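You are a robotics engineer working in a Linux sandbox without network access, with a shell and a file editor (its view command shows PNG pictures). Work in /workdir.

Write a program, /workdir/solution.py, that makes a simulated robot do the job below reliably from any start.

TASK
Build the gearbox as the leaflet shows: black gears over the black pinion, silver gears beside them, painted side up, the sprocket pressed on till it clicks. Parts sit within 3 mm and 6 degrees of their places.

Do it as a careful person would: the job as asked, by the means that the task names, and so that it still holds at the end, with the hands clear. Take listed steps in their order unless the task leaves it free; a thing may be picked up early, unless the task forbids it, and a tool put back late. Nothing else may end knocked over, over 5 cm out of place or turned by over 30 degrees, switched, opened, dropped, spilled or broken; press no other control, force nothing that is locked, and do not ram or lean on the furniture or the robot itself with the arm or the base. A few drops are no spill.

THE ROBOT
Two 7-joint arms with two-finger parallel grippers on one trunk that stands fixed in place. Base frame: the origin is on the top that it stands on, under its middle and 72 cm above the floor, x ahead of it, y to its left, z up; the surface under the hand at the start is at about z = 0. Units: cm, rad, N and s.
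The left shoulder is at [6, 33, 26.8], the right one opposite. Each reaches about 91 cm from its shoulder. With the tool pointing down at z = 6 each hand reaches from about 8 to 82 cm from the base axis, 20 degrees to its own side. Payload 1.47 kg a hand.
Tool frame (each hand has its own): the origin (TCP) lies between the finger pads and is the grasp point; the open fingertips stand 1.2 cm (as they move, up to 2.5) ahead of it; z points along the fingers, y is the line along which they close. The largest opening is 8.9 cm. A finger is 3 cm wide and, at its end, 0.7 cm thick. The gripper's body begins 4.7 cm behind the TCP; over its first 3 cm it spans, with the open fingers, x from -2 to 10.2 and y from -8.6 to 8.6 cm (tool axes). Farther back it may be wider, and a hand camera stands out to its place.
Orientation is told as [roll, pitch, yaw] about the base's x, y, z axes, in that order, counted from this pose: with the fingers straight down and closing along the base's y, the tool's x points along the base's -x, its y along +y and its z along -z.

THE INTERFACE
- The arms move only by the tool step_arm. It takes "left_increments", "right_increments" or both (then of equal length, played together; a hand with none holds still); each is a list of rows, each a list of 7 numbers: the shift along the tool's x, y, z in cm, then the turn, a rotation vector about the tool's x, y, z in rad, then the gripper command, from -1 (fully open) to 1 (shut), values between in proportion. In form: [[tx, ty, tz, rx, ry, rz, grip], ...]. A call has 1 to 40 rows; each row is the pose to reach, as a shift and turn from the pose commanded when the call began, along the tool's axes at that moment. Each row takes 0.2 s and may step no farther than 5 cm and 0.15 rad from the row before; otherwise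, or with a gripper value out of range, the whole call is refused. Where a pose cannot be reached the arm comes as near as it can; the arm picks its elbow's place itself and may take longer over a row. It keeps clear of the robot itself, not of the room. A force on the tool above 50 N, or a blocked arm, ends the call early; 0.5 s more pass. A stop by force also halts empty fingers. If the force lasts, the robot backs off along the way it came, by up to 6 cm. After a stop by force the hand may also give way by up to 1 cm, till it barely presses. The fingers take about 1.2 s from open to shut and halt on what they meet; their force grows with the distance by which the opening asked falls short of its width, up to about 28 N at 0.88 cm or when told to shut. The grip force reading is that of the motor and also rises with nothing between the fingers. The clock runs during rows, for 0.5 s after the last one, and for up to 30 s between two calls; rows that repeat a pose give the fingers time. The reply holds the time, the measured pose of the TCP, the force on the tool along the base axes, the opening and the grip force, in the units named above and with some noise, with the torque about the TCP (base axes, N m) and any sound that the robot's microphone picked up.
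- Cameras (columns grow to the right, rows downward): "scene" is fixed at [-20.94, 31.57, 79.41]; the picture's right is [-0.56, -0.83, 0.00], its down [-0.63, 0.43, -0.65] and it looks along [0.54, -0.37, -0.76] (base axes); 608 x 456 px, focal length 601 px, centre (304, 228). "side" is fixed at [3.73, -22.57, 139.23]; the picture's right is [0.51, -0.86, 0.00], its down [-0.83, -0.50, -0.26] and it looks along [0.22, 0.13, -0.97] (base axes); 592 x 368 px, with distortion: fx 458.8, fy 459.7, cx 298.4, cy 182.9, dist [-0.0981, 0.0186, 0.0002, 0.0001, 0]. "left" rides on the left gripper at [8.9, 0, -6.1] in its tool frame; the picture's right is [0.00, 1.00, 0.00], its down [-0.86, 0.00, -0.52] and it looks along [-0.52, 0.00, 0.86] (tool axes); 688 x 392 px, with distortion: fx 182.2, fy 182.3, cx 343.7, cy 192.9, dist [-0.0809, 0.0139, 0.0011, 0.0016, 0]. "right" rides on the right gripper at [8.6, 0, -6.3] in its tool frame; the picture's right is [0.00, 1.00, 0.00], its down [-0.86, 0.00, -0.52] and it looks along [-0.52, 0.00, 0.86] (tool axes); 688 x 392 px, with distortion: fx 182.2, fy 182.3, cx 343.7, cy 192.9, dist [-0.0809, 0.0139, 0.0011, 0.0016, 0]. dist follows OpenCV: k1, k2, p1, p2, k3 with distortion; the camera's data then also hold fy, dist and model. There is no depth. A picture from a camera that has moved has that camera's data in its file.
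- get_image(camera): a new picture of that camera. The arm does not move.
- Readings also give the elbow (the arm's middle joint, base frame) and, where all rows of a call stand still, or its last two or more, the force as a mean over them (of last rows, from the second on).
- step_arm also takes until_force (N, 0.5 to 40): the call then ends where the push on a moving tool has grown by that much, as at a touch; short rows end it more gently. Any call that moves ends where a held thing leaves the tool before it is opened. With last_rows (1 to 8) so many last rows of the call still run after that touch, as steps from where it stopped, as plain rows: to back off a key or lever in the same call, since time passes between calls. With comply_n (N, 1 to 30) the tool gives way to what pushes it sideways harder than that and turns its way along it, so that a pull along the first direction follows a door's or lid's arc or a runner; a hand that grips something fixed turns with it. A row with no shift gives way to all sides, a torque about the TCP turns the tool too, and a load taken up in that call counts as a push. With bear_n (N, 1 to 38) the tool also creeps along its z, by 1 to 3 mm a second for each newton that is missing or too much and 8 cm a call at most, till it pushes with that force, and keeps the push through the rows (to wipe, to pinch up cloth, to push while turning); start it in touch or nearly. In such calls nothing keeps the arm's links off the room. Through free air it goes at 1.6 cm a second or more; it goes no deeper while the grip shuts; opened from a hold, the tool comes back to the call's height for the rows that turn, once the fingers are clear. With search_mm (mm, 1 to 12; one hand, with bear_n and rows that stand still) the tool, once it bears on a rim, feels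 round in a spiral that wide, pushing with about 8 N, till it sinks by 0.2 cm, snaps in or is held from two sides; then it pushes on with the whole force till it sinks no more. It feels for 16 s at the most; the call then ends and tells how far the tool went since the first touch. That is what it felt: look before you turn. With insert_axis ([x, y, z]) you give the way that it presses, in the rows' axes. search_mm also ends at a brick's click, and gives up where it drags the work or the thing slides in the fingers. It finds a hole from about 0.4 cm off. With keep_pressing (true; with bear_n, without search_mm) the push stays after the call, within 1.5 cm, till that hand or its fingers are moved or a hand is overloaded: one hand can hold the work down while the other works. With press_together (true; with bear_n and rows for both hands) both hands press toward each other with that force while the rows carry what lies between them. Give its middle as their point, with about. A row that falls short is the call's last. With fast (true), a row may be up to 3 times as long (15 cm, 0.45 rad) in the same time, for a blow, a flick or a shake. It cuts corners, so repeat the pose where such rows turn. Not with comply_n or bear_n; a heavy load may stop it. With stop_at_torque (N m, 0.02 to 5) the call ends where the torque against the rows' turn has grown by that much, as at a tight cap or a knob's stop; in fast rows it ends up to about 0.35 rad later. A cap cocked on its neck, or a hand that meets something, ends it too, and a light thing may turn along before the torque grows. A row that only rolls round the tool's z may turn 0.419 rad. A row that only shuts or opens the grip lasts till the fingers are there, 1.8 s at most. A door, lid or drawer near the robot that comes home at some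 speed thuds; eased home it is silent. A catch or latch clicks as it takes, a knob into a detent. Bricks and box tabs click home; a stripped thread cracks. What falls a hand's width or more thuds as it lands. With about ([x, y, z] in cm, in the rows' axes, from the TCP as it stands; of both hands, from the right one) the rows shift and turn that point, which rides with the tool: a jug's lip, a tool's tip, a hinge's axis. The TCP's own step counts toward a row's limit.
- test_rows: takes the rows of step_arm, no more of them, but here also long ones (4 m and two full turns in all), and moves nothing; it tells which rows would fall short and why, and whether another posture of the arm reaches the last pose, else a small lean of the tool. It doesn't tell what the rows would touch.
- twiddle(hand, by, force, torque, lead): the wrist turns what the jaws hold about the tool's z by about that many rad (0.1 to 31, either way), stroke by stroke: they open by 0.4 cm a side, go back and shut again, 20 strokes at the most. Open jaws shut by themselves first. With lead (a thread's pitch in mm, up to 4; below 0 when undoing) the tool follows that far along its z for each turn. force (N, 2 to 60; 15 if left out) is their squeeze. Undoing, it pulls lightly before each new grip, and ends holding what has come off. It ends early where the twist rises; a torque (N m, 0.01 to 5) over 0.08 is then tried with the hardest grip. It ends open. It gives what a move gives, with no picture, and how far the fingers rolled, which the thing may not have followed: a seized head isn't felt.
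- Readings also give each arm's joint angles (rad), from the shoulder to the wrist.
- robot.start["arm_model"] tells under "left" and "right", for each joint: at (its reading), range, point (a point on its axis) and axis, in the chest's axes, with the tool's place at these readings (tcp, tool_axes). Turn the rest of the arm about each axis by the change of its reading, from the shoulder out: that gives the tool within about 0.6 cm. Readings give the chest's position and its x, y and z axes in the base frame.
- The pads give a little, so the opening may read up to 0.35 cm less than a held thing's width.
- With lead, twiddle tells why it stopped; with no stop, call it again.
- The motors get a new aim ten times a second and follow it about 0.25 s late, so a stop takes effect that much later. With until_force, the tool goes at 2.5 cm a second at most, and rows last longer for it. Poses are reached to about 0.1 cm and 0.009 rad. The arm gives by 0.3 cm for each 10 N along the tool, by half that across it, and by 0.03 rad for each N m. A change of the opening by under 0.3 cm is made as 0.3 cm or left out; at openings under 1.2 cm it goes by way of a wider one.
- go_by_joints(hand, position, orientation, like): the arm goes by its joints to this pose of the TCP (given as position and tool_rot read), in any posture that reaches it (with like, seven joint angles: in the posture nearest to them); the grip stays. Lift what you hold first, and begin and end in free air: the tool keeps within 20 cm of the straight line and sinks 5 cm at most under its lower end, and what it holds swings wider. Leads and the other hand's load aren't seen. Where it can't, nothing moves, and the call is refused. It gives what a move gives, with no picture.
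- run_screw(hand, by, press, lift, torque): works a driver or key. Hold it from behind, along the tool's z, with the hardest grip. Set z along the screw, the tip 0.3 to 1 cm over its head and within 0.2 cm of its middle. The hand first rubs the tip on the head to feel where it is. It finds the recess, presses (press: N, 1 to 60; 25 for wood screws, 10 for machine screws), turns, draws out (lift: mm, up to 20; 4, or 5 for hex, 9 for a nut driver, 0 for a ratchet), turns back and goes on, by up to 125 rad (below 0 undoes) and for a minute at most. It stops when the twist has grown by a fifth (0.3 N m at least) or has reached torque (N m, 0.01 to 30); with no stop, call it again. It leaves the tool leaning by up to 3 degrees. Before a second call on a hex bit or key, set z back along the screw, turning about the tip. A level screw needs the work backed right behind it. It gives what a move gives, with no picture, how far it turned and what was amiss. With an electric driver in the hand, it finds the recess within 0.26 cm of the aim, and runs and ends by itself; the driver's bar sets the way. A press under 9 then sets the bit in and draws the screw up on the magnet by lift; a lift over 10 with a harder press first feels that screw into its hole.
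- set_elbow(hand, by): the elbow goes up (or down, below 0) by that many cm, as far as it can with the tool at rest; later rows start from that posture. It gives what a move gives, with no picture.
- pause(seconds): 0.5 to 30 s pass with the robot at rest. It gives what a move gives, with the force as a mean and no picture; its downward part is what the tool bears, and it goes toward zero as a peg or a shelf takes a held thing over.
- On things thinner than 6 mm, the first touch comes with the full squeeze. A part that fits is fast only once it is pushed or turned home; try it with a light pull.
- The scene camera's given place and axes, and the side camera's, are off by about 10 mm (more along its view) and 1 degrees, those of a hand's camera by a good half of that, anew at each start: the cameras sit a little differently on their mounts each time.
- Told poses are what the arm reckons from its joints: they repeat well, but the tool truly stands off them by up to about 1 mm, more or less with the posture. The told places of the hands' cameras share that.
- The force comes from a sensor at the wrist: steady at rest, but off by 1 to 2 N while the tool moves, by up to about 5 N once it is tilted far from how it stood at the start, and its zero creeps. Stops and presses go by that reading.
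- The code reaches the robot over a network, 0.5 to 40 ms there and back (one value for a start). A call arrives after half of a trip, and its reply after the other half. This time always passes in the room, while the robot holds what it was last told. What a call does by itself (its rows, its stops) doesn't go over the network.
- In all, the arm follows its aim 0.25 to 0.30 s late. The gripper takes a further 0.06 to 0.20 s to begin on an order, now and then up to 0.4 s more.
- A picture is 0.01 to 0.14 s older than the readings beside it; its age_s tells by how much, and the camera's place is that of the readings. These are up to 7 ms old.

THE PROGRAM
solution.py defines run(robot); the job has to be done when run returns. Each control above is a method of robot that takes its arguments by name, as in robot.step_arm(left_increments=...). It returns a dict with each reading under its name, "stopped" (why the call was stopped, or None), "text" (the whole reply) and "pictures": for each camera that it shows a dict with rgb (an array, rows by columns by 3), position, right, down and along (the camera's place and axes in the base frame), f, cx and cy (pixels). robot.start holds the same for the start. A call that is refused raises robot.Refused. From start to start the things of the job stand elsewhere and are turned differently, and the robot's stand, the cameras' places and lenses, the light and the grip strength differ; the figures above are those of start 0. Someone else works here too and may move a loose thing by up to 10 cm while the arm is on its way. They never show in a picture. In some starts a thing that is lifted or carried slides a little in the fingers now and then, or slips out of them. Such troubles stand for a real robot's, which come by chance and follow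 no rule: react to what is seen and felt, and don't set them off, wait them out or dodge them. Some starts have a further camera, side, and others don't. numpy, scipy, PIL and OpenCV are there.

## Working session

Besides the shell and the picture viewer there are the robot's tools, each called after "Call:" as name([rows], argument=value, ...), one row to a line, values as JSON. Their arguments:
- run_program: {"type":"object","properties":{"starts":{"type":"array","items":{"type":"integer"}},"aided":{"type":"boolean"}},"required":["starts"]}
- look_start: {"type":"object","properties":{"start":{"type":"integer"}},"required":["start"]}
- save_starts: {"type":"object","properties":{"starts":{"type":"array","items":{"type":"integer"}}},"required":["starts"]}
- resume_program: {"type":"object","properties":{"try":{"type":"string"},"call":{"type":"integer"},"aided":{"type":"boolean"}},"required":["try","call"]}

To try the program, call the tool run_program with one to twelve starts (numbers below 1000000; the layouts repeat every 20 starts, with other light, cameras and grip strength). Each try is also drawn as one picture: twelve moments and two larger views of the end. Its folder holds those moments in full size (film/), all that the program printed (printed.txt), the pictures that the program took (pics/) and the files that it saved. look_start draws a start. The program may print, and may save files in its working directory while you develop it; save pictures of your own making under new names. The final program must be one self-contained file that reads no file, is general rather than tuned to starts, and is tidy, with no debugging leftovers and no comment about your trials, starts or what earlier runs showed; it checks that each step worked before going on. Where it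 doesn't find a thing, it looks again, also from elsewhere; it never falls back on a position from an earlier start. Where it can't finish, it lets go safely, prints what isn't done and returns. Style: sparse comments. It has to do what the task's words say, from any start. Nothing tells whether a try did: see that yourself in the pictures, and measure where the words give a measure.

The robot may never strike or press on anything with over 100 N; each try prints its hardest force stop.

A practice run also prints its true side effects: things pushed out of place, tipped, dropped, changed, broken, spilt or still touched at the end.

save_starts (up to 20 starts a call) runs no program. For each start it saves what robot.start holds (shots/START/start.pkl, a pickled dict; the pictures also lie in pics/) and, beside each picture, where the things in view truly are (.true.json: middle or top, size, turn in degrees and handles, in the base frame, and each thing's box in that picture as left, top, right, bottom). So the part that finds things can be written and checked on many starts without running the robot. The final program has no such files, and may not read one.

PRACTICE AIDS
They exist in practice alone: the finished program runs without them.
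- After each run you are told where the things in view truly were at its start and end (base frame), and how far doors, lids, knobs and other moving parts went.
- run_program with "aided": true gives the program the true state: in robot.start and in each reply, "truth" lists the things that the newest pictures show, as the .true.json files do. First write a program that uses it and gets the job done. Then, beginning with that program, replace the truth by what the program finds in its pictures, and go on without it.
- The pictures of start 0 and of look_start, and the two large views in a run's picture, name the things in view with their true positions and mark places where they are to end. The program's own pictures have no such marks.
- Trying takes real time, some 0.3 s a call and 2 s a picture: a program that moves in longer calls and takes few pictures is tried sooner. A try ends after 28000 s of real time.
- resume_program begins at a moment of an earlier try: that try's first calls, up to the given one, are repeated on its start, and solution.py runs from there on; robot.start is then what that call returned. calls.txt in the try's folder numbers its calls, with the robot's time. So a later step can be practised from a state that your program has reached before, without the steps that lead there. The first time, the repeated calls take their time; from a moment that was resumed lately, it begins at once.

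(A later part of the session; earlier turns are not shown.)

View /workdir/tmp/s0.png

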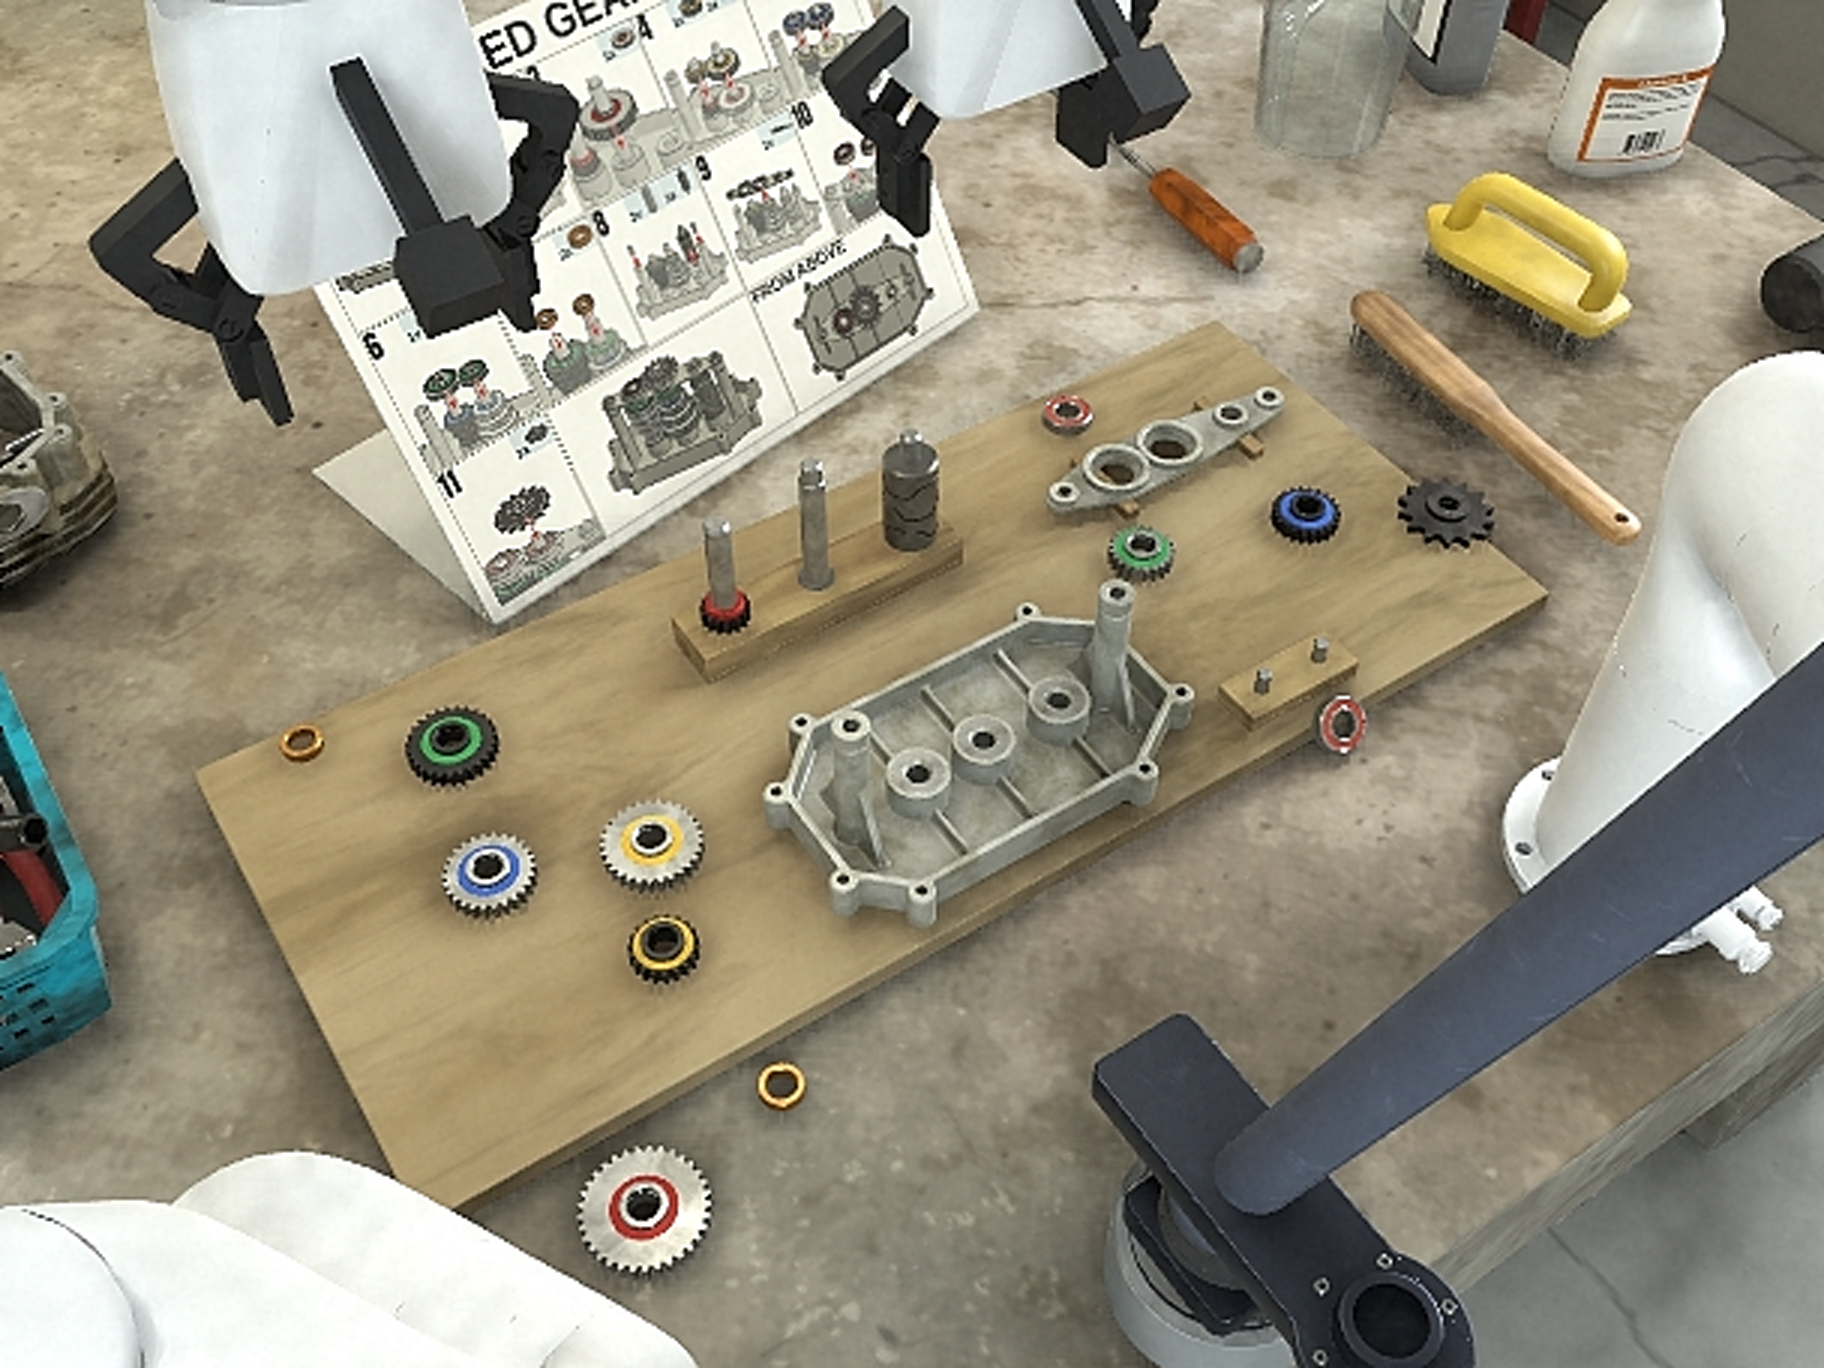

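View /workdir/tmp/m0.png

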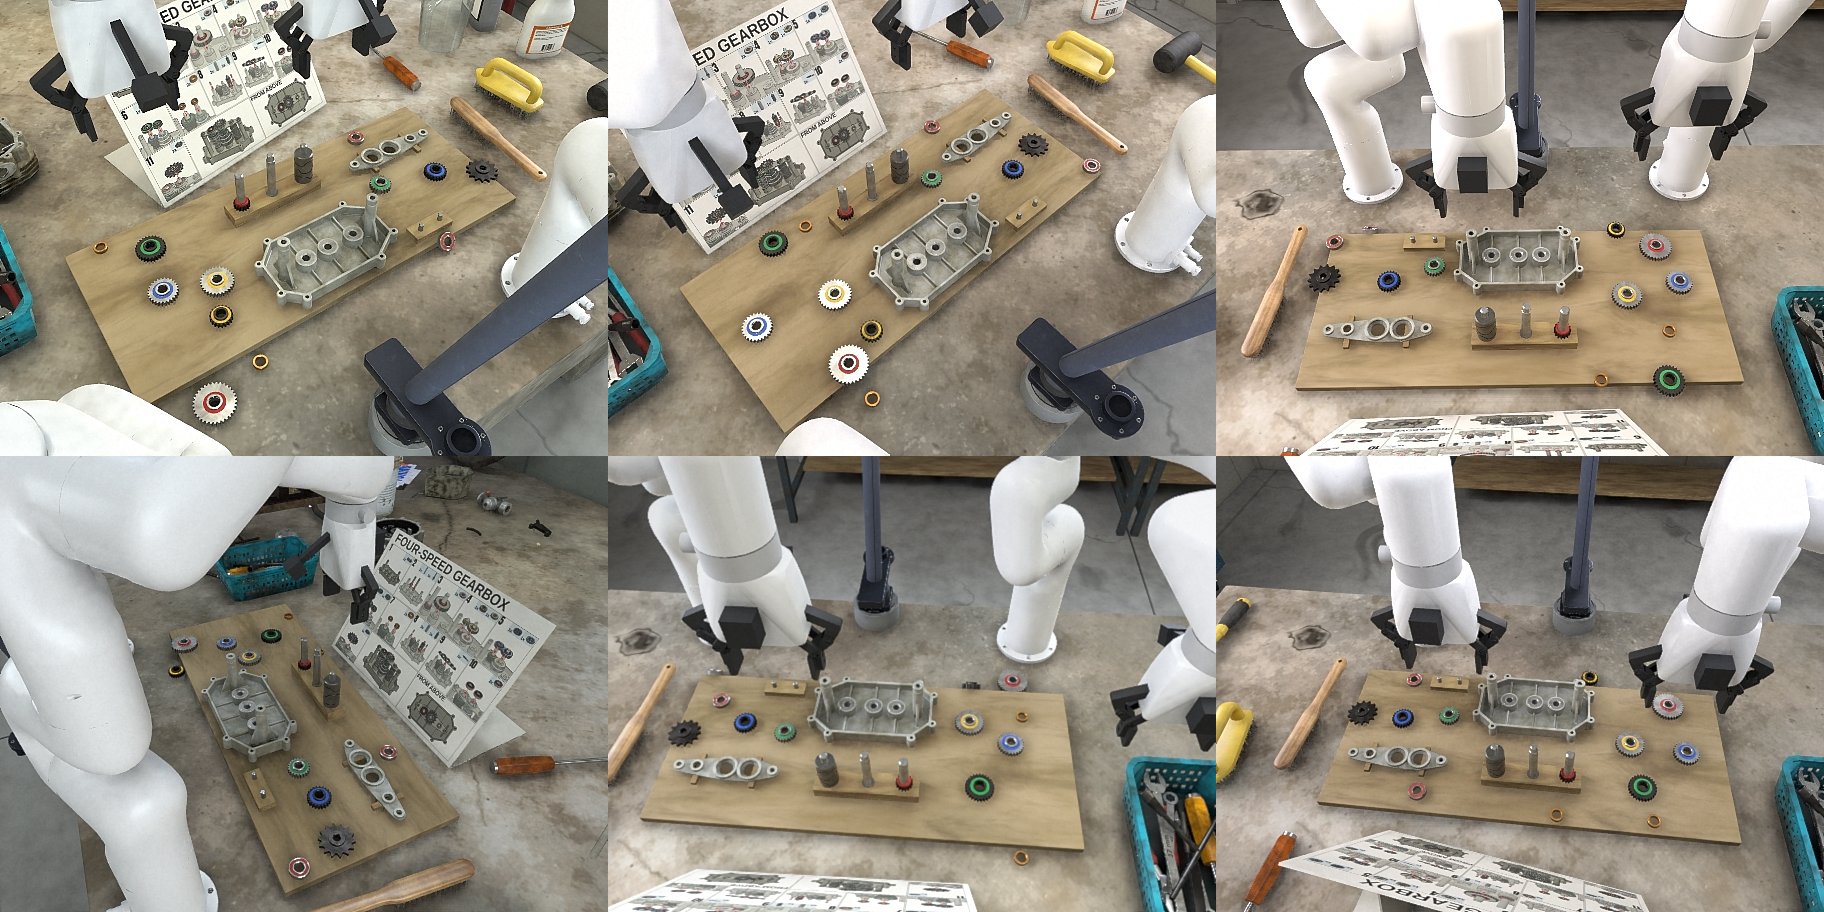

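```bash
cd /workdir; python3 -c "
import json,glob
for s in range(20):
    T={}
    for f in glob.glob(f'shots/{s}/pics/*.true.json'):
        for t in json.load(open(f))['things']:
            T[(t['name'],tuple(t['centre']))]=t
    print('---',s, len(T))
    print('; '.join(f\"{k[0].replace(' ringed','').replace(' gear','')} {t['centre']}\"+(f\" y{t['yaw']:.0f}\" if 'shaft' in k[0] or 'sproc' in k[0] or 'bridge' in k[0] else '')+(f\" TILT{t['tilt']}\" if t['tilt'] else '') for k,t in sorted(T.items())))
"
```

```text
--- 0 16
ball bearing [20.3, -25.6, 1.4] TILT48; ball bearing [49.1, -28.0, 2.0]; blue black [33.6, -34.7, 2.2]; blue silver [36.4, 18.4, 2.2]; bronze spacer [18.6, 11.6, 0.4]; bronze spacer [50.2, 23.3, 1.9]; dowel pin [24.0, -27.0, 3.0]; dowel pin [24.0, -22.8, 3.0]; green black [45.4, 16.5, 2.2]; green silver [36.5, -24.2, 2.2]; pinion shaft [44.0, 0.0, 6.6] y-90; plain shaft [44.0, -6.0, 7.3] y-90; red silver [16.5, 20.1, 0.7]; shift drum [44.0, -12.5, 6.8]; yellow black [27.6, 13.0, 2.2]; yellow silver [33.5, 10.5, 2.2]
--- 1 16
ball bearing [23.2, -37.3, 2.0]; ball bearing [50.7, -21.6, 2.0]; blue black [32.5, -25.6, 2.2]; blue silver [37.0, 28.1, 2.2]; bronze spacer [16.8, 21.4, 0.4]; bronze spacer [47.9, 11.2, 1.9]; dowel pin [24.0, -22.0, 3.0]; dowel pin [24.0, -17.8, 3.0]; green black [48.5, 17.5, 2.2]; green silver [41.0, -12.6, 2.2]; pinion shaft [44.0, 5.0, 6.6] y-90; plain shaft [44.0, -1.0, 7.3] y-90; red silver [22.7, 21.0, 2.2]; shift drum [44.0, -7.5, 6.8]; yellow black [24.7, 15.0, 2.2]; yellow silver [33.5, 15.5, 2.2]
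--- 2 16
ball bearing [19.9, -31.3, 1.2] TILT37; ball bearing [23.5, -37.3, 2.0]; blue black [32.5, -25.6, 2.2]; blue silver [33.5, 27.1, 2.2]; bronze spacer [43.1, 23.5, 1.9]; bronze spacer [51.6, 10.9, 1.9]; dowel pin [24.0, -22.0, 3.0]; dowel pin [24.0, -17.8, 3.0]; green black [51.9, 21.7, 2.2]; green silver [29.4, -17.6, 2.2]; pinion shaft [44.0, 5.0, 6.6] y-90; plain shaft [44.0, -1.0, 7.3] y-90; red silver [25.5, 24.2, 2.2]; shift drum [44.0, -7.5, 6.8]; yellow black [21.3, 17.2, 2.2]; yellow silver [36.1, 17.2, 2.2]
--- 3 16
ball bearing [24.3, -35.7, 2.0]; ball bearing [48.3, -22.0, 2.0]; blue black [32.5, -25.6, 2.2]; blue silver [32.1, 22.6, 2.2]; bronze spacer [50.0, 27.5, 1.9]; bronze spacer [50.5, 10.8, 1.9]; dowel pin [24.0, -22.0, 3.0]; dowel pin [24.0, -17.8, 3.0]; green black [42.7, 21.0, 2.2]; green silver [32.0, -18.5, 2.2]; pinion shaft [44.0, 5.0, 6.6] y-90; plain shaft [44.0, -1.0, 7.3] y-90; red silver [23.1, 26.4, 2.2]; shift drum [44.0, -7.5, 6.8]; yellow black [19.2, 19.1, 0.7]; yellow silver [35.1, 15.3, 2.2]
--- 4 16
ball bearing [20.2, -30.7, 1.3] TILT43; ball bearing [27.7, -26.7, 2.0]; blue black [32.5, -20.6, 2.2]; blue silver [33.6, 28.2, 2.2]; bronze spacer [27.3, 30.6, 1.9]; bronze spacer [53.7, 29.2, 0.4] TILT180; dowel pin [24.0, -17.0, 3.0]; dowel pin [24.0, -12.8, 3.0]; green black [42.7, 22.6, 2.2]; green silver [34.1, -12.7, 2.2]; pinion shaft [44.0, 10.0, 6.6] y-90; plain shaft [44.0, 4.0, 7.3] y-90; red silver [17.9, 29.4, 0.7]; shift drum [44.0, -2.5, 6.8]; yellow black [20.2, 21.2, 1.6] TILT53; yellow silver [29.5, 20.8, 2.2]
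--- 5 16
ball bearing [23.6, -32.6, 2.0]; ball bearing [48.5, -25.9, 2.0]; blue black [33.5, -32.4, 2.2]; blue silver [35.9, 21.8, 2.2]; bronze spacer [49.8, 14.9, 1.9]; bronze spacer [50.4, -1.4, 1.9]; dowel pin [24.0, -27.0, 3.0]; dowel pin [24.0, -22.8, 3.0]; green black [43.9, 13.3, 2.2]; green silver [32.0, -23.5, 2.2]; pinion shaft [44.0, 0.0, 6.6] y-90; plain shaft [44.0, -6.0, 7.3] y-90; red silver [25.3, 19.4, 2.2]; shift drum [44.0, -12.5, 6.8]; yellow black [18.1, 4.0, 0.7]; yellow silver [35.0, 11.5, 2.2]
--- 6 16
ball bearing [21.2, -38.9, 2.0]; ball bearing [40.0, -22.4, 2.0]; blue black [35.7, -36.2, 2.2]; blue silver [32.2, 18.1, 2.2]; bronze spacer [49.4, -17.5, 1.9]; bronze spacer [50.0, 2.7, 1.9]; dowel pin [24.0, -32.0, 3.0]; dowel pin [24.0, -27.8, 3.0]; green black [46.0, 11.7, 2.2]; green silver [30.2, -29.6, 2.2]; pinion shaft [44.0, -5.0, 6.6] y-90; plain shaft [44.0, -11.0, 7.3] y-90; red silver [16.9, 17.8, 0.7]; shift drum [44.0, -17.5, 6.8]; yellow black [21.3, 7.8, 2.2]; yellow silver [32.0, 7.3, 2.2]
--- 7 16
ball bearing [20.2, -24.7, 1.4] TILT43; ball bearing [40.7, -3.2, 2.0]; blue black [28.4, -17.1, 2.2]; blue silver [34.1, 37.7, 2.2]; bronze spacer [39.7, 15.3, 1.9]; bronze spacer [50.2, 31.8, 1.9]; dowel pin [24.0, -12.0, 3.0]; dowel pin [24.0, -7.8, 3.0]; green black [42.3, 32.8, 2.2]; green silver [29.6, -8.2, 2.2]; pinion shaft [44.0, 15.0, 6.6] y-90; plain shaft [44.0, 9.0, 7.3] y-90; red silver [16.4, 42.9, 0.7]; shift drum [44.0, 2.5, 6.8]; yellow black [24.7, 25.0, 2.2]; yellow silver [35.0, 29.9, 2.2]
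--- 8 16
ball bearing [15.3, -23.4, 1.4] TILT47; ball bearing [33.9, -6.4, 2.0]; blue black [29.8, -21.2, 2.2]; blue silver [33.6, 34.4, 2.2]; bronze spacer [41.8, 32.8, 1.9]; bronze spacer [49.6, 16.9, 0.4] TILT180; dowel pin [19.0, -17.0, 3.0]; dowel pin [19.0, -12.8, 3.0]; green black [40.8, 25.2, 2.2]; green silver [28.9, -12.7, 2.2]; pinion shaft [39.0, 10.0, 6.6] y-90; plain shaft [39.0, 4.0, 7.3] y-90; red silver [20.3, 27.0, 2.2]; shift drum [39.0, -2.5, 6.8]; yellow black [11.5, 21.6, 0.7]; yellow silver [28.5, 20.5, 2.2]
--- 9 16
ball bearing [23.6, -36.4, 2.0]; ball bearing [49.1, -29.2, 2.0]; blue black [36.4, -35.6, 2.2]; blue silver [34.5, 14.5, 2.2]; bronze spacer [21.5, 11.5, 1.9]; bronze spacer [47.7, 17.3, 1.9]; dowel pin [24.0, -32.0, 3.0]; dowel pin [24.0, -27.8, 3.0]; green black [41.2, 10.3, 2.2]; green silver [32.0, -28.5, 2.2]; pinion shaft [44.0, -5.0, 6.6] y-90; plain shaft [44.0, -11.0, 7.3] y-90; red silver [17.3, 19.8, 0.7]; shift drum [44.0, -17.5, 6.8]; yellow black [15.5, 0.4, 0.7]; yellow silver [31.7, 8.1, 2.2]
--- 10 16
ball bearing [20.2, -29.3, 1.4] TILT45; ball bearing [24.2, -35.7, 2.0]; blue black [30.2, -36.2, 2.2]; blue silver [32.6, 18.6, 2.2]; bronze spacer [41.8, 16.5, 1.9]; bronze spacer [50.9, -3.1, 1.9]; dowel pin [24.0, -32.0, 3.0]; dowel pin [24.0, -27.8, 3.0]; green black [42.7, 11.0, 2.2]; green silver [33.8, -29.6, 2.2]; pinion shaft [44.0, -5.0, 6.6] y-90; plain shaft [44.0, -11.0, 7.3] y-90; red silver [15.2, 17.8, 0.7]; shift drum [44.0, -17.5, 6.8]; yellow black [15.5, 9.5, 0.7]; yellow silver [31.2, 7.8, 2.2]
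--- 11 16
ball bearing [18.5, -22.4, 0.5]; ball bearing [44.2, -7.7, 2.0]; blue black [28.2, -19.8, 2.2]; blue silver [36.0, 30.4, 2.2]; bronze spacer [26.0, 29.3, 1.9]; bronze spacer [48.3, 15.0, 1.9]; dowel pin [24.0, -17.0, 3.0]; dowel pin [24.0, -12.8, 3.0]; green black [42.7, 26.0, 2.2]; green silver [36.3, -15.3, 2.2]; pinion shaft [44.0, 10.0, 6.6] y-90; plain shaft [44.0, 4.0, 7.3] y-90; red silver [19.6, 33.5, 1.7] TILT22; shift drum [44.0, -2.5, 6.8]; yellow black [22.6, 18.2, 2.2]; yellow silver [33.5, 20.5, 2.2]
--- 12 16
ball bearing [26.8, -47.8, 2.0]; ball bearing [49.9, -20.1, 2.0]; blue black [32.5, -35.6, 2.2]; blue silver [31.0, 16.9, 2.2]; bronze spacer [47.8, -2.9, 1.9]; bronze spacer [50.1, 17.7, 1.9]; dowel pin [24.0, -32.0, 3.0]; dowel pin [24.0, -27.8, 3.0]; green black [46.2, 10.9, 2.2]; green silver [33.9, -29.6, 2.2]; pinion shaft [44.0, -5.0, 6.6] y-90; plain shaft [44.0, -11.0, 7.3] y-90; red silver [16.6, 18.5, 0.7]; shift drum [44.0, -17.5, 6.8]; yellow black [26.6, 4.0, 2.2]; yellow silver [33.8, 9.1, 2.2]
--- 13 16
ball bearing [20.5, -28.3, 1.6] TILT62; ball bearing [22.3, -35.3, 2.0]; blue black [32.5, -25.6, 2.2]; blue silver [31.6, 27.8, 2.2]; bronze spacer [44.7, 15.4, 1.9]; bronze spacer [47.8, 27.1, 1.9]; dowel pin [24.0, -22.0, 3.0]; dowel pin [24.0, -17.8, 3.0]; green black [40.5, 21.9, 2.2]; green silver [33.4, -17.6, 2.2]; pinion shaft [44.0, 5.0, 6.6] y-90; plain shaft [44.0, -1.0, 7.3] y-90; red silver [18.7, 28.8, 1.5] TILT18; shift drum [44.0, -7.5, 6.8]; yellow black [16.4, 13.9, 0.7]; yellow silver [28.4, 16.7, 2.2]
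--- 14 16
ball bearing [20.3, -27.4, 1.4] TILT48; ball bearing [39.8, -12.7, 2.0]; blue black [29.1, -25.0, 2.2]; blue silver [34.5, 24.5, 2.2]; bronze spacer [42.0, 31.9, 1.9]; bronze spacer [53.0, -2.4, 1.1] TILT90; dowel pin [24.0, -22.0, 3.0]; dowel pin [24.0, -17.8, 3.0]; green black [42.7, 23.5, 2.2]; green silver [28.9, -17.9, 2.2]; pinion shaft [44.0, 5.0, 6.6] y-90; plain shaft [44.0, -1.0, 7.3] y-90; red silver [27.4, 27.3, 2.2]; shift drum [44.0, -7.5, 6.8]; yellow black [18.4, 8.8, 0.7]; yellow silver [35.6, 16.3, 2.2]
--- 15 16
ball bearing [21.0, -47.7, 1.5] TILT51; ball bearing [50.1, -22.9, 2.0]; blue black [35.4, -34.1, 2.2]; blue silver [26.6, 7.5, 2.2]; bronze spacer [15.1, 14.7, 0.4]; bronze spacer [52.8, -3.4, 1.1] TILT90; dowel pin [24.0, -32.0, 3.0]; dowel pin [24.0, -27.8, 3.0]; green black [42.7, 11.0, 2.2]; green silver [30.4, -27.7, 2.2]; pinion shaft [44.0, -5.0, 6.6] y-90; plain shaft [44.0, -11.0, 7.3] y-90; red silver [18.0, 22.8, 0.7]; shift drum [44.0, -17.5, 6.8]; yellow black [14.8, -1.5, 0.7]; yellow silver [33.5, 5.5, 2.2]
--- 16 16
ball bearing [23.0, -29.4, 2.0]; ball bearing [23.3, -40.5, 0.5] TILT180; blue black [36.7, -24.2, 2.2]; blue silver [34.2, 22.4, 2.2]; bronze spacer [41.4, 24.4, 1.9]; bronze spacer [45.4, 10.4, 1.9]; dowel pin [24.0, -22.0, 3.0]; dowel pin [24.0, -17.8, 3.0]; green black [50.4, 19.3, 2.2]; green silver [29.2, -21.8, 2.2]; pinion shaft [44.0, 5.0, 6.6] y-90; plain shaft [44.0, -1.0, 7.3] y-90; red silver [25.0, 23.3, 2.2]; shift drum [44.0, -7.5, 6.8]; yellow black [20.2, 14.6, 1.6] TILT55; yellow silver [33.5, 15.5, 2.2]
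--- 17 16
ball bearing [39.4, -12.8, 2.0]; ball bearing [49.3, -27.1, 2.0]; blue black [32.5, -25.6, 2.2]; blue silver [36.4, 24.2, 2.2]; bronze spacer [18.5, 21.4, 0.4]; bronze spacer [48.0, 7.7, 1.9]; dowel pin [24.0, -22.0, 3.0]; dowel pin [24.0, -17.8, 3.0]; green black [42.7, 21.0, 2.2]; green silver [28.3, -19.3, 2.2]; pinion shaft [44.0, 5.0, 6.6] y-90; plain shaft [44.0, -1.0, 7.3] y-90; red silver [24.9, 24.9, 2.2]; shift drum [44.0, -7.5, 6.8]; yellow black [15.0, 10.4, 0.7]; yellow silver [27.4, 15.7, 2.2]
--- 18 16
ball bearing [26.9, -16.7, 2.0]; ball bearing [28.8, -8.6, 2.0]; blue black [35.2, -19.4, 2.2]; blue silver [32.7, 37.2, 2.2]; bronze spacer [38.2, 3.9, 1.9]; bronze spacer [50.5, 10.7, 1.9]; dowel pin [24.0, -12.0, 3.0]; dowel pin [24.0, -7.8, 3.0]; green black [43.9, 27.4, 2.2]; green silver [36.4, -10.1, 2.2]; pinion shaft [44.0, 15.0, 6.6] y-90; plain shaft [44.0, 9.0, 7.3] y-90; red silver [17.3, 37.9, 0.7]; shift drum [44.0, 2.5, 6.8]; yellow black [18.3, 16.6, 0.7]; yellow silver [33.5, 25.5, 2.2]
--- 19 16
ball bearing [21.9, -31.2, 2.0]; ball bearing [23.8, -39.9, 2.0]; blue black [35.2, -31.9, 2.2]; blue silver [26.8, 16.0, 2.2]; bronze spacer [47.1, 8.3, 1.9]; bronze spacer [51.2, -3.7, 1.9]; dowel pin [24.0, -27.0, 3.0]; dowel pin [24.0, -22.8, 3.0]; green black [44.0, 20.3, 2.2]; green silver [30.2, -25.2, 2.2]; pinion shaft [44.0, 0.0, 6.6] y-90; plain shaft [44.0, -6.0, 7.3] y-90; red silver [15.5, 25.7, 0.7]; shift drum [44.0, -12.5, 6.8]; yellow black [14.8, 11.6, 0.7]; yellow silver [27.1, 9.6, 2.2]
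```

View /workdir/tmp/m1.png

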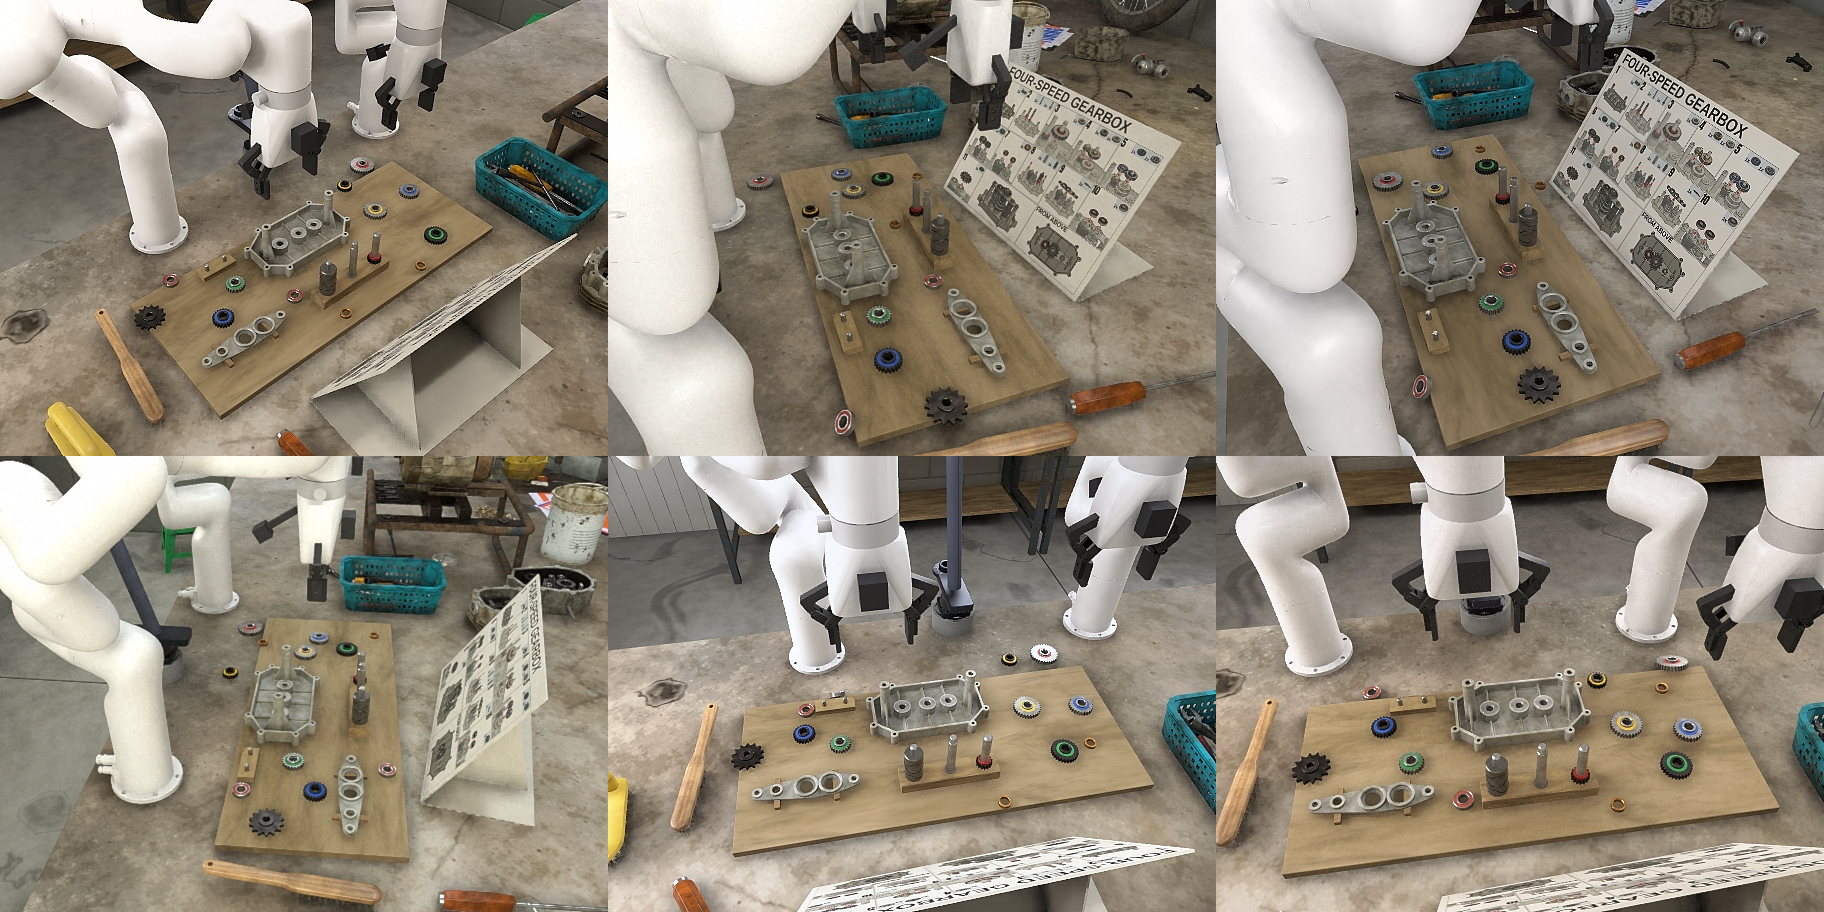

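View /workdir/tmp/m2.png

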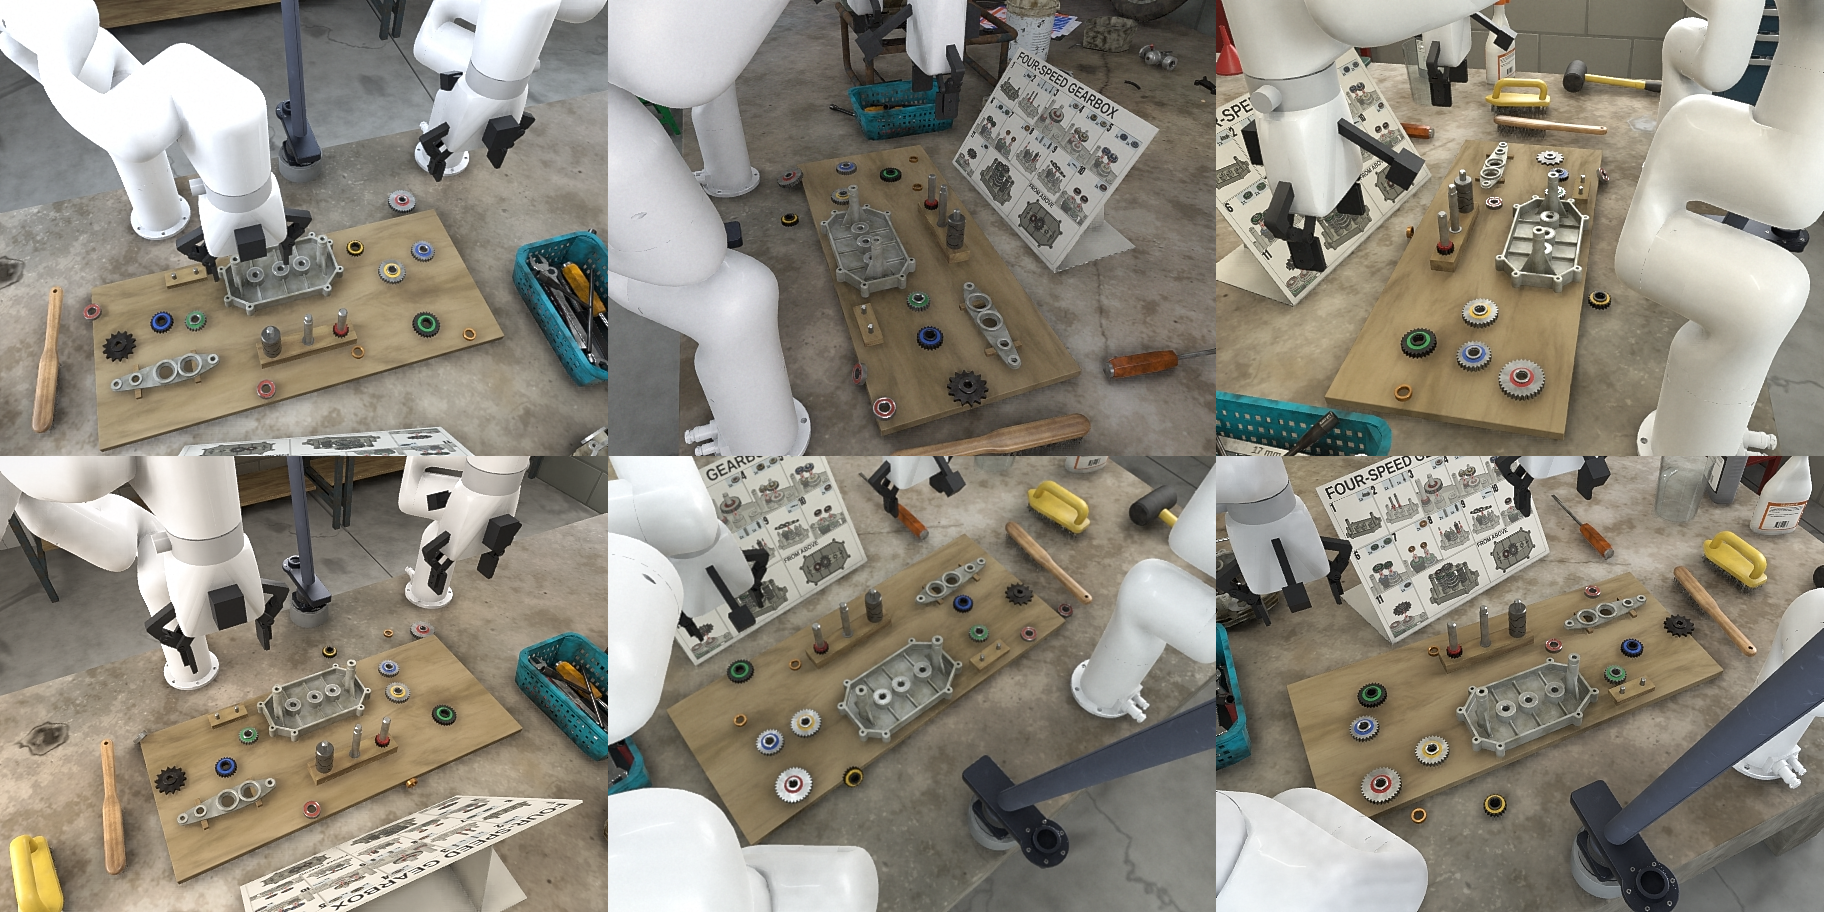

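```bash
cd /workdir; cat > geo.py <<'EOF'
import numpy as np, cv2, json, pickle
from scipy.spatial.transform import Rotation as Rot
def ray(p, uv):
    uv=np.asarray(uv,float).reshape(-1,1,2)
    K=np.array([[p['f'],0,p['cx']],[0,p.get('fy',p['f']),p['cy']],[0,0,1]])
    n=cv2.undistortPointsIter(uv,K,np.array(p.get('dist',[0,0,0,0,0]),float),None,None,(3,50,1e-9)).reshape(-1,2)
    return n[:,:1]*np.array(p['right'])+n[:,1:]*np.array(p['down'])+np.array(p['along'])
def hit(p,uv,z):
    d=ray(p,uv); o=np.array(p['position'])
    return o+d*((z-o[2])/d[:,2:])
def tri(ps,uvs):
    A=np.zeros((3,3));b=np.zeros(3)
    for p,uv in zip(ps,uvs):
        d=ray(p,uv)[0];d/=np.linalg.norm(d);M=np.eye(3)-np.outer(d,d);A+=M;b+=M@np.array(p['position'])
    return np.linalg.solve(A,b)
EOF
python3 -c "
from geo import *
d=pickle.load(open('shots/0/start.pkl','rb'))['pictures']
print(hit(d['scene'],[[497/3,620/3],[980/3,312/3]],0))
print(hit(d['scene'],[[193/3,772/3],[1220/3,320/3],[1548/3,595/3]],1.5))
print(hit(d['scene'],[[918/3,772/3],[983/3,740/3],[1057/3,700/3]],4))
print(hit(d['scene'],[[1065/3,492/3],[1268/3,397/3],[1447/3,505/3]],3))
print(tri([d['side'],d['right']],[[448,72],[273,357]]))
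print(tri([d['side'],d['left']],[[303,31],[333,322]]))
"
```

```text
[[ 53.64571124  11.02630056   0.        ]
 [ 61.46818756 -30.10778747   0.        ]]
[[ 51.26015875  30.11174669   1.5       ]
 [ 49.90898442 -42.12091132   1.5       ]
 [ 18.98999958 -41.22444082   1.5       ]]
[[ 27.41012377  -1.60032436   4.        ]
 [ 27.24812452  -5.71423365   4.        ]
 [ 27.26139494 -10.70330155   4.        ]]
[[ 40.98458992 -21.78939647   3.        ]
 [ 40.71881563 -38.08039486   3.        ]
 [ 26.97145467 -40.40376667   3.        ]]
[ 78.12755488 -27.16066462  25.98407744]
[68.79509602 14.44362538 25.5803812 ]
```

```bash
cd /workdir; cat > explore_lib.py <<'EOF'
import numpy as np, cv2, pickle
from scipy.spatial.transform import Rotation as Rot
R0=np.diag([-1.,1,-1])
def rpy(r,p,y): return Rot.from_euler('xyz',[r,p,y]).as_matrix()@R0
class Bot:
    def __init__(s,robot):
        s.r=robot; s.last=robot.start; s.n=0; s.log=[]
    def pose(s,h):
        return np.array(s.last[h+'_position'],float), rpy(*s.last[h+'_tool_rot'])
    def go(s,h,p,R,g=-1,step=4.0,hold=1,**kw):
        p0,Rc=s.pose(h)
        d=Rc.T@(np.array(p,float)-p0); w=Rot.from_matrix(Rc.T@R).as_rotvec()
        n=int(max(1,np.ceil(np.linalg.norm(d)/step),np.ceil(np.linalg.norm(w)/0.14)))
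        rows=[list(d*i/n)+list(w*i/n)+[g] for i in range(1,n+1)]
        rows+= [rows[-1]]*hold
        s.last=s.r.step_arm(**{h+'_increments':rows},**kw)
        p1,R1=s.pose(h)
        print(h,'->',np.round(p,2),'err',np.round(p1-p,2),np.round(Rot.from_matrix(R1@R.T).as_rotvec(),3),s.last['stopped'],s.last['time_s'],list(s.last.get('pictures',{})))
        return s.last
    def snap(s,cam,tag=''):
        r=s.r.get_image(camera=cam)
        s.log.append((tag,cam,r))
        pickle.dump(s.log,open('log.pkl','wb'))
        return r
EOF
cat explore_lib.py > solution.py; cat >> solution.py <<'EOF'
def run(robot):
    b=Bot(robot)
    print([a for a in dir(robot) if not a.startswith('_')])
    r=b.go('left',[30,30,35],rpy(0,0,0))
    print(r['text'])
    r=b.snap('scene'); print(r['text']); print(r.keys())
    A=np.array([53.6,11.0,0]);B=np.array([61.5,-30.1,0]);up=np.array([15.7,3.1,25.7])
    n=np.cross(up,B-A);n/=np.linalg.norm(n)
    if n[0]>0:n=-n
    print(n)
    R=rpy(0,-0.15,0.19)
    for v in (0.8,0.55,0.3):
      for u in ((0.17,0.5,0.83) if v!=0.55 else (0.83,0.5,0.17)):
        c=A+(B-A)*u+up*v+n*14
        p=c-R@np.array([8.6,0,-6.3])
        print('clear',(p-A)@n)
        p[2]=max(p[2],17)
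        b.go('right',p,R,g=-1); b.snap('right','leaf')
    R=rpy(0,0,0)
    b.go('right',[40,-10,25],R)
    for p in ([44,-6,17],[50,-6,17],[33,-5,13],[33,-22,8],[46,-30,8],[33,-40,8],[28,-25,8]):
        b.go('right',[p[0],p[1],max(p[2],b.pose('right')[0][2])],R)
        b.go('right',p,R); b.snap('right','part')
    b.go('right',[35,-30,25],R)
    for p in ([38,14,7],[31,13,7],[21,17,6],[50,20,7]):
        b.go('left',[p[0],p[1],max(p[2],b.pose('left')[0][2])],R)
        b.go('left',p,R); b.snap('left','part')
EOF
```

```text
(no output)
```

Call:
run_program(starts=[0], aided=true)

```text
start 0: the program ran to its end; ended at 55 s after 55 calls; force stops 0; side effects: none; picture: runs/002_start0/film.png
truly, at the start (base frame, cm): pinion shaft middle [44.0, 0.0, 6.6], turned -90.0 degrees; plain shaft middle [44.0, -6.0, 7.3], turned -90.0 degrees; red ringed silver gear middle [16.5, 20.1, 0.7], turned -167.0 degrees; yellow ringed silver gear middle [33.5, 10.5, 2.2], turned -90.0 degrees; yellow ringed black gear middle [27.6, 13.0, 2.2], turned 110.0 degrees; blue ringed silver gear middle [36.4, 18.4, 2.2], turned 47.0 degrees; blue ringed black gear middle [33.6, -34.7, 2.2], turned -85.0 degrees; green ringed silver gear middle [36.5, -24.2, 2.2], turned 25.0 degrees; green ringed black gear middle [45.4, 16.5, 2.2], turned -76.0 degrees; bronze spacer middle [50.2, 23.3, 1.9], turned -117.0 degrees; dowel pin middle [24.0, -22.8, 3.0], turned -90.0 degrees; ball bearing middle [49.1, -28.0, 2.0], turned 12.0 degrees; bronze spacer middle [18.6, 11.6, 0.4], turned 45.0 degrees; dowel pin middle [24.0, -27.0, 3.0], turned -90.0 degrees; ball bearing middle [20.3, -25.6, 1.4], turned 82.0 degrees; shift drum middle [44.0, -12.5, 6.8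], turned -90.0 degrees
truly, at the end (base frame, cm): pinion shaft middle [44.0, 0.0, 6.6], turned -90.0 degrees; plain shaft middle [44.0, -6.0, 7.3], turned -90.0 degrees; red ringed silver gear middle [16.5, 20.1, 0.7], turned -167.0 degrees; yellow ringed silver gear middle [33.5, 10.5, 2.2], turned -90.0 degrees; yellow ringed black gear middle [27.6, 13.0, 2.2], turned 110.0 degrees; blue ringed silver gear middle [36.4, 18.4, 2.2], turned 47.0 degrees; blue ringed black gear middle [33.6, -34.7, 2.2], turned -85.0 degrees; green ringed silver gear middle [36.5, -24.2, 2.2], turned 25.0 degrees; green ringed black gear middle [45.4, 16.5, 2.2], turned -76.0 degrees; bronze spacer middle [50.2, 23.3, 1.9], turned -117.0 degrees; dowel pin middle [24.0, -22.8, 3.0], turned -90.0 degrees; ball bearing middle [49.1, -28.0, 2.0], turned 12.0 degrees; bronze spacer middle [18.6, 11.6, 0.4], turned 45.0 degrees; dowel pin middle [24.0, -27.0, 3.0], turned -90.0 degrees; ball bearing middle [20.3, -25.6, 1.4], turned 82.0 degrees; shift drum middle [44.0, -12.5, 6.8], turned -90.0 degrees
63.79 -8.3  17.  ] err [-0.01  0.   -0.02] [ 0.003 -0.001  0.   ] None 11.0 []
clear 3.3690434164755976
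right -> [61.18  5.26 17.  ] err [ 0.01  0.02 -0.04] [-0.003  0.006  0.002] None 12.7 []
clear 3.3690434164755927
right -> [57.26  4.48 17.  ] err [-0.01 -0.02 -0.02] [-0.003 -0.007 -0.001] None 13.9 []
clear 3.3690434164755927
right -> [59.86 -9.08 17.  ] err [ 0.03 -0.02 -0.01] [0.002 0.    0.002] None 15.5 []
clear 3.369043416475599
right -> [ 62.47 -22.64  17.  ] err [-0.04 -0.03 -0.01] [0.004 0.001 0.003] None 17.3 []
right -> [ 40 -10  25] err [ 0.06  0.17 -0.08] [-0.005  0.004 -0.005] None 19.5 []
right -> [44.   -6.   24.92] err [0.03 0.05 0.09] [ 0.002 -0.002  0.005] None 20.7 []
right -> [44 -6 17] err [-0.04 -0.03 -0.05] [-0.    -0.002 -0.007] None 22.1 []
right -> [50 -6 17] err [ 0.06 -0.02  0.  ] [-0.     0.002  0.002] None 23.3 []
right -> [50 -6 17] err [-0.01  0.01 -0.03] [-0.     0.002  0.002] None 24.3 []
right -> [33.   -5.   16.97] err [-0.1   0.02  0.  ] [ 0.002 -0.002  0.   ] None 26.1 []
right -> [33 -5 13] err [0.12 0.   0.  ] [ 0.    -0.002  0.   ] None 27.1 []
right -> [ 33. -22.  13.] err [-0.09 -0.01  0.01] [-0.002  0.002  0.002] None 28.9 []
right -> [ 33 -22   8] err [-0.01 -0.01  0.  ] [-0.003  0.002  0.   ] None 30.1 []
right -> [ 46 -30   8] err [ 0.02 -0.1   0.04] [ 0.005 -0.    -0.007] None 31.9 []
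right -> [ 46 -30   8] err [0.   0.1  0.01] [-0.002  0.003  0.002] None 32.9 []
right -> [ 33.   -40.     8.01] err [-0.1   0.01 -0.08] [ 0.002 -0.005  0.004] None 36.6 []
right -> [ 33 -40   8] err [ 0.05 -0.04  0.03] [-0.007  0.001 -0.005] None 37.6 []
right -> [ 28.   -25.     8.03] err [-0.04  0.    0.03] [-0.002  0.     0.   ] None 39.6 []
right -> [ 28 -25   8] err [-0.02 -0.03  0.06] [0. 0. 0.] None 40.6 []
right -> [ 35 -30  25] err [ 0.03 -0.12 -0.08] [ 0.007 -0.004  0.002] None 42.5 []
left -> [38. 14. 35.] err [0.01 0.01 0.01] [ 0.002 -0.    -0.002] None 44.2 []
left -> [38 14  7] err [0.02 0.01 0.02] [ 0.001 -0.002  0.007] None 46.6 []
left -> [31.   13.    7.02] err [ 0.01 -0.01  0.02] [-0.002 -0.004 -0.   ] None 47.9 []
left -> [31 13  7] err [-0.01 -0.02  0.02] [0.003 0.005 0.002] None 48.9 []
left -> [21.   17.    7.02] err [-0.01  0.08 -0.06] [-0.004 -0.002 -0.007] None 50.3 []
left -> [21 17  6] err [0.   0.06 0.  ] [-0.     0.006  0.002] None 51.3 []
left -> [50 20  7] err [ 0.   -0.06  0.1 ] [ 0.002 -0.002  0.002] None 53.7 []
left -> [50 20  7] err [-0.05  0.    0.01] [ 0.002 -0.002  0.002] None 54.7 []
```

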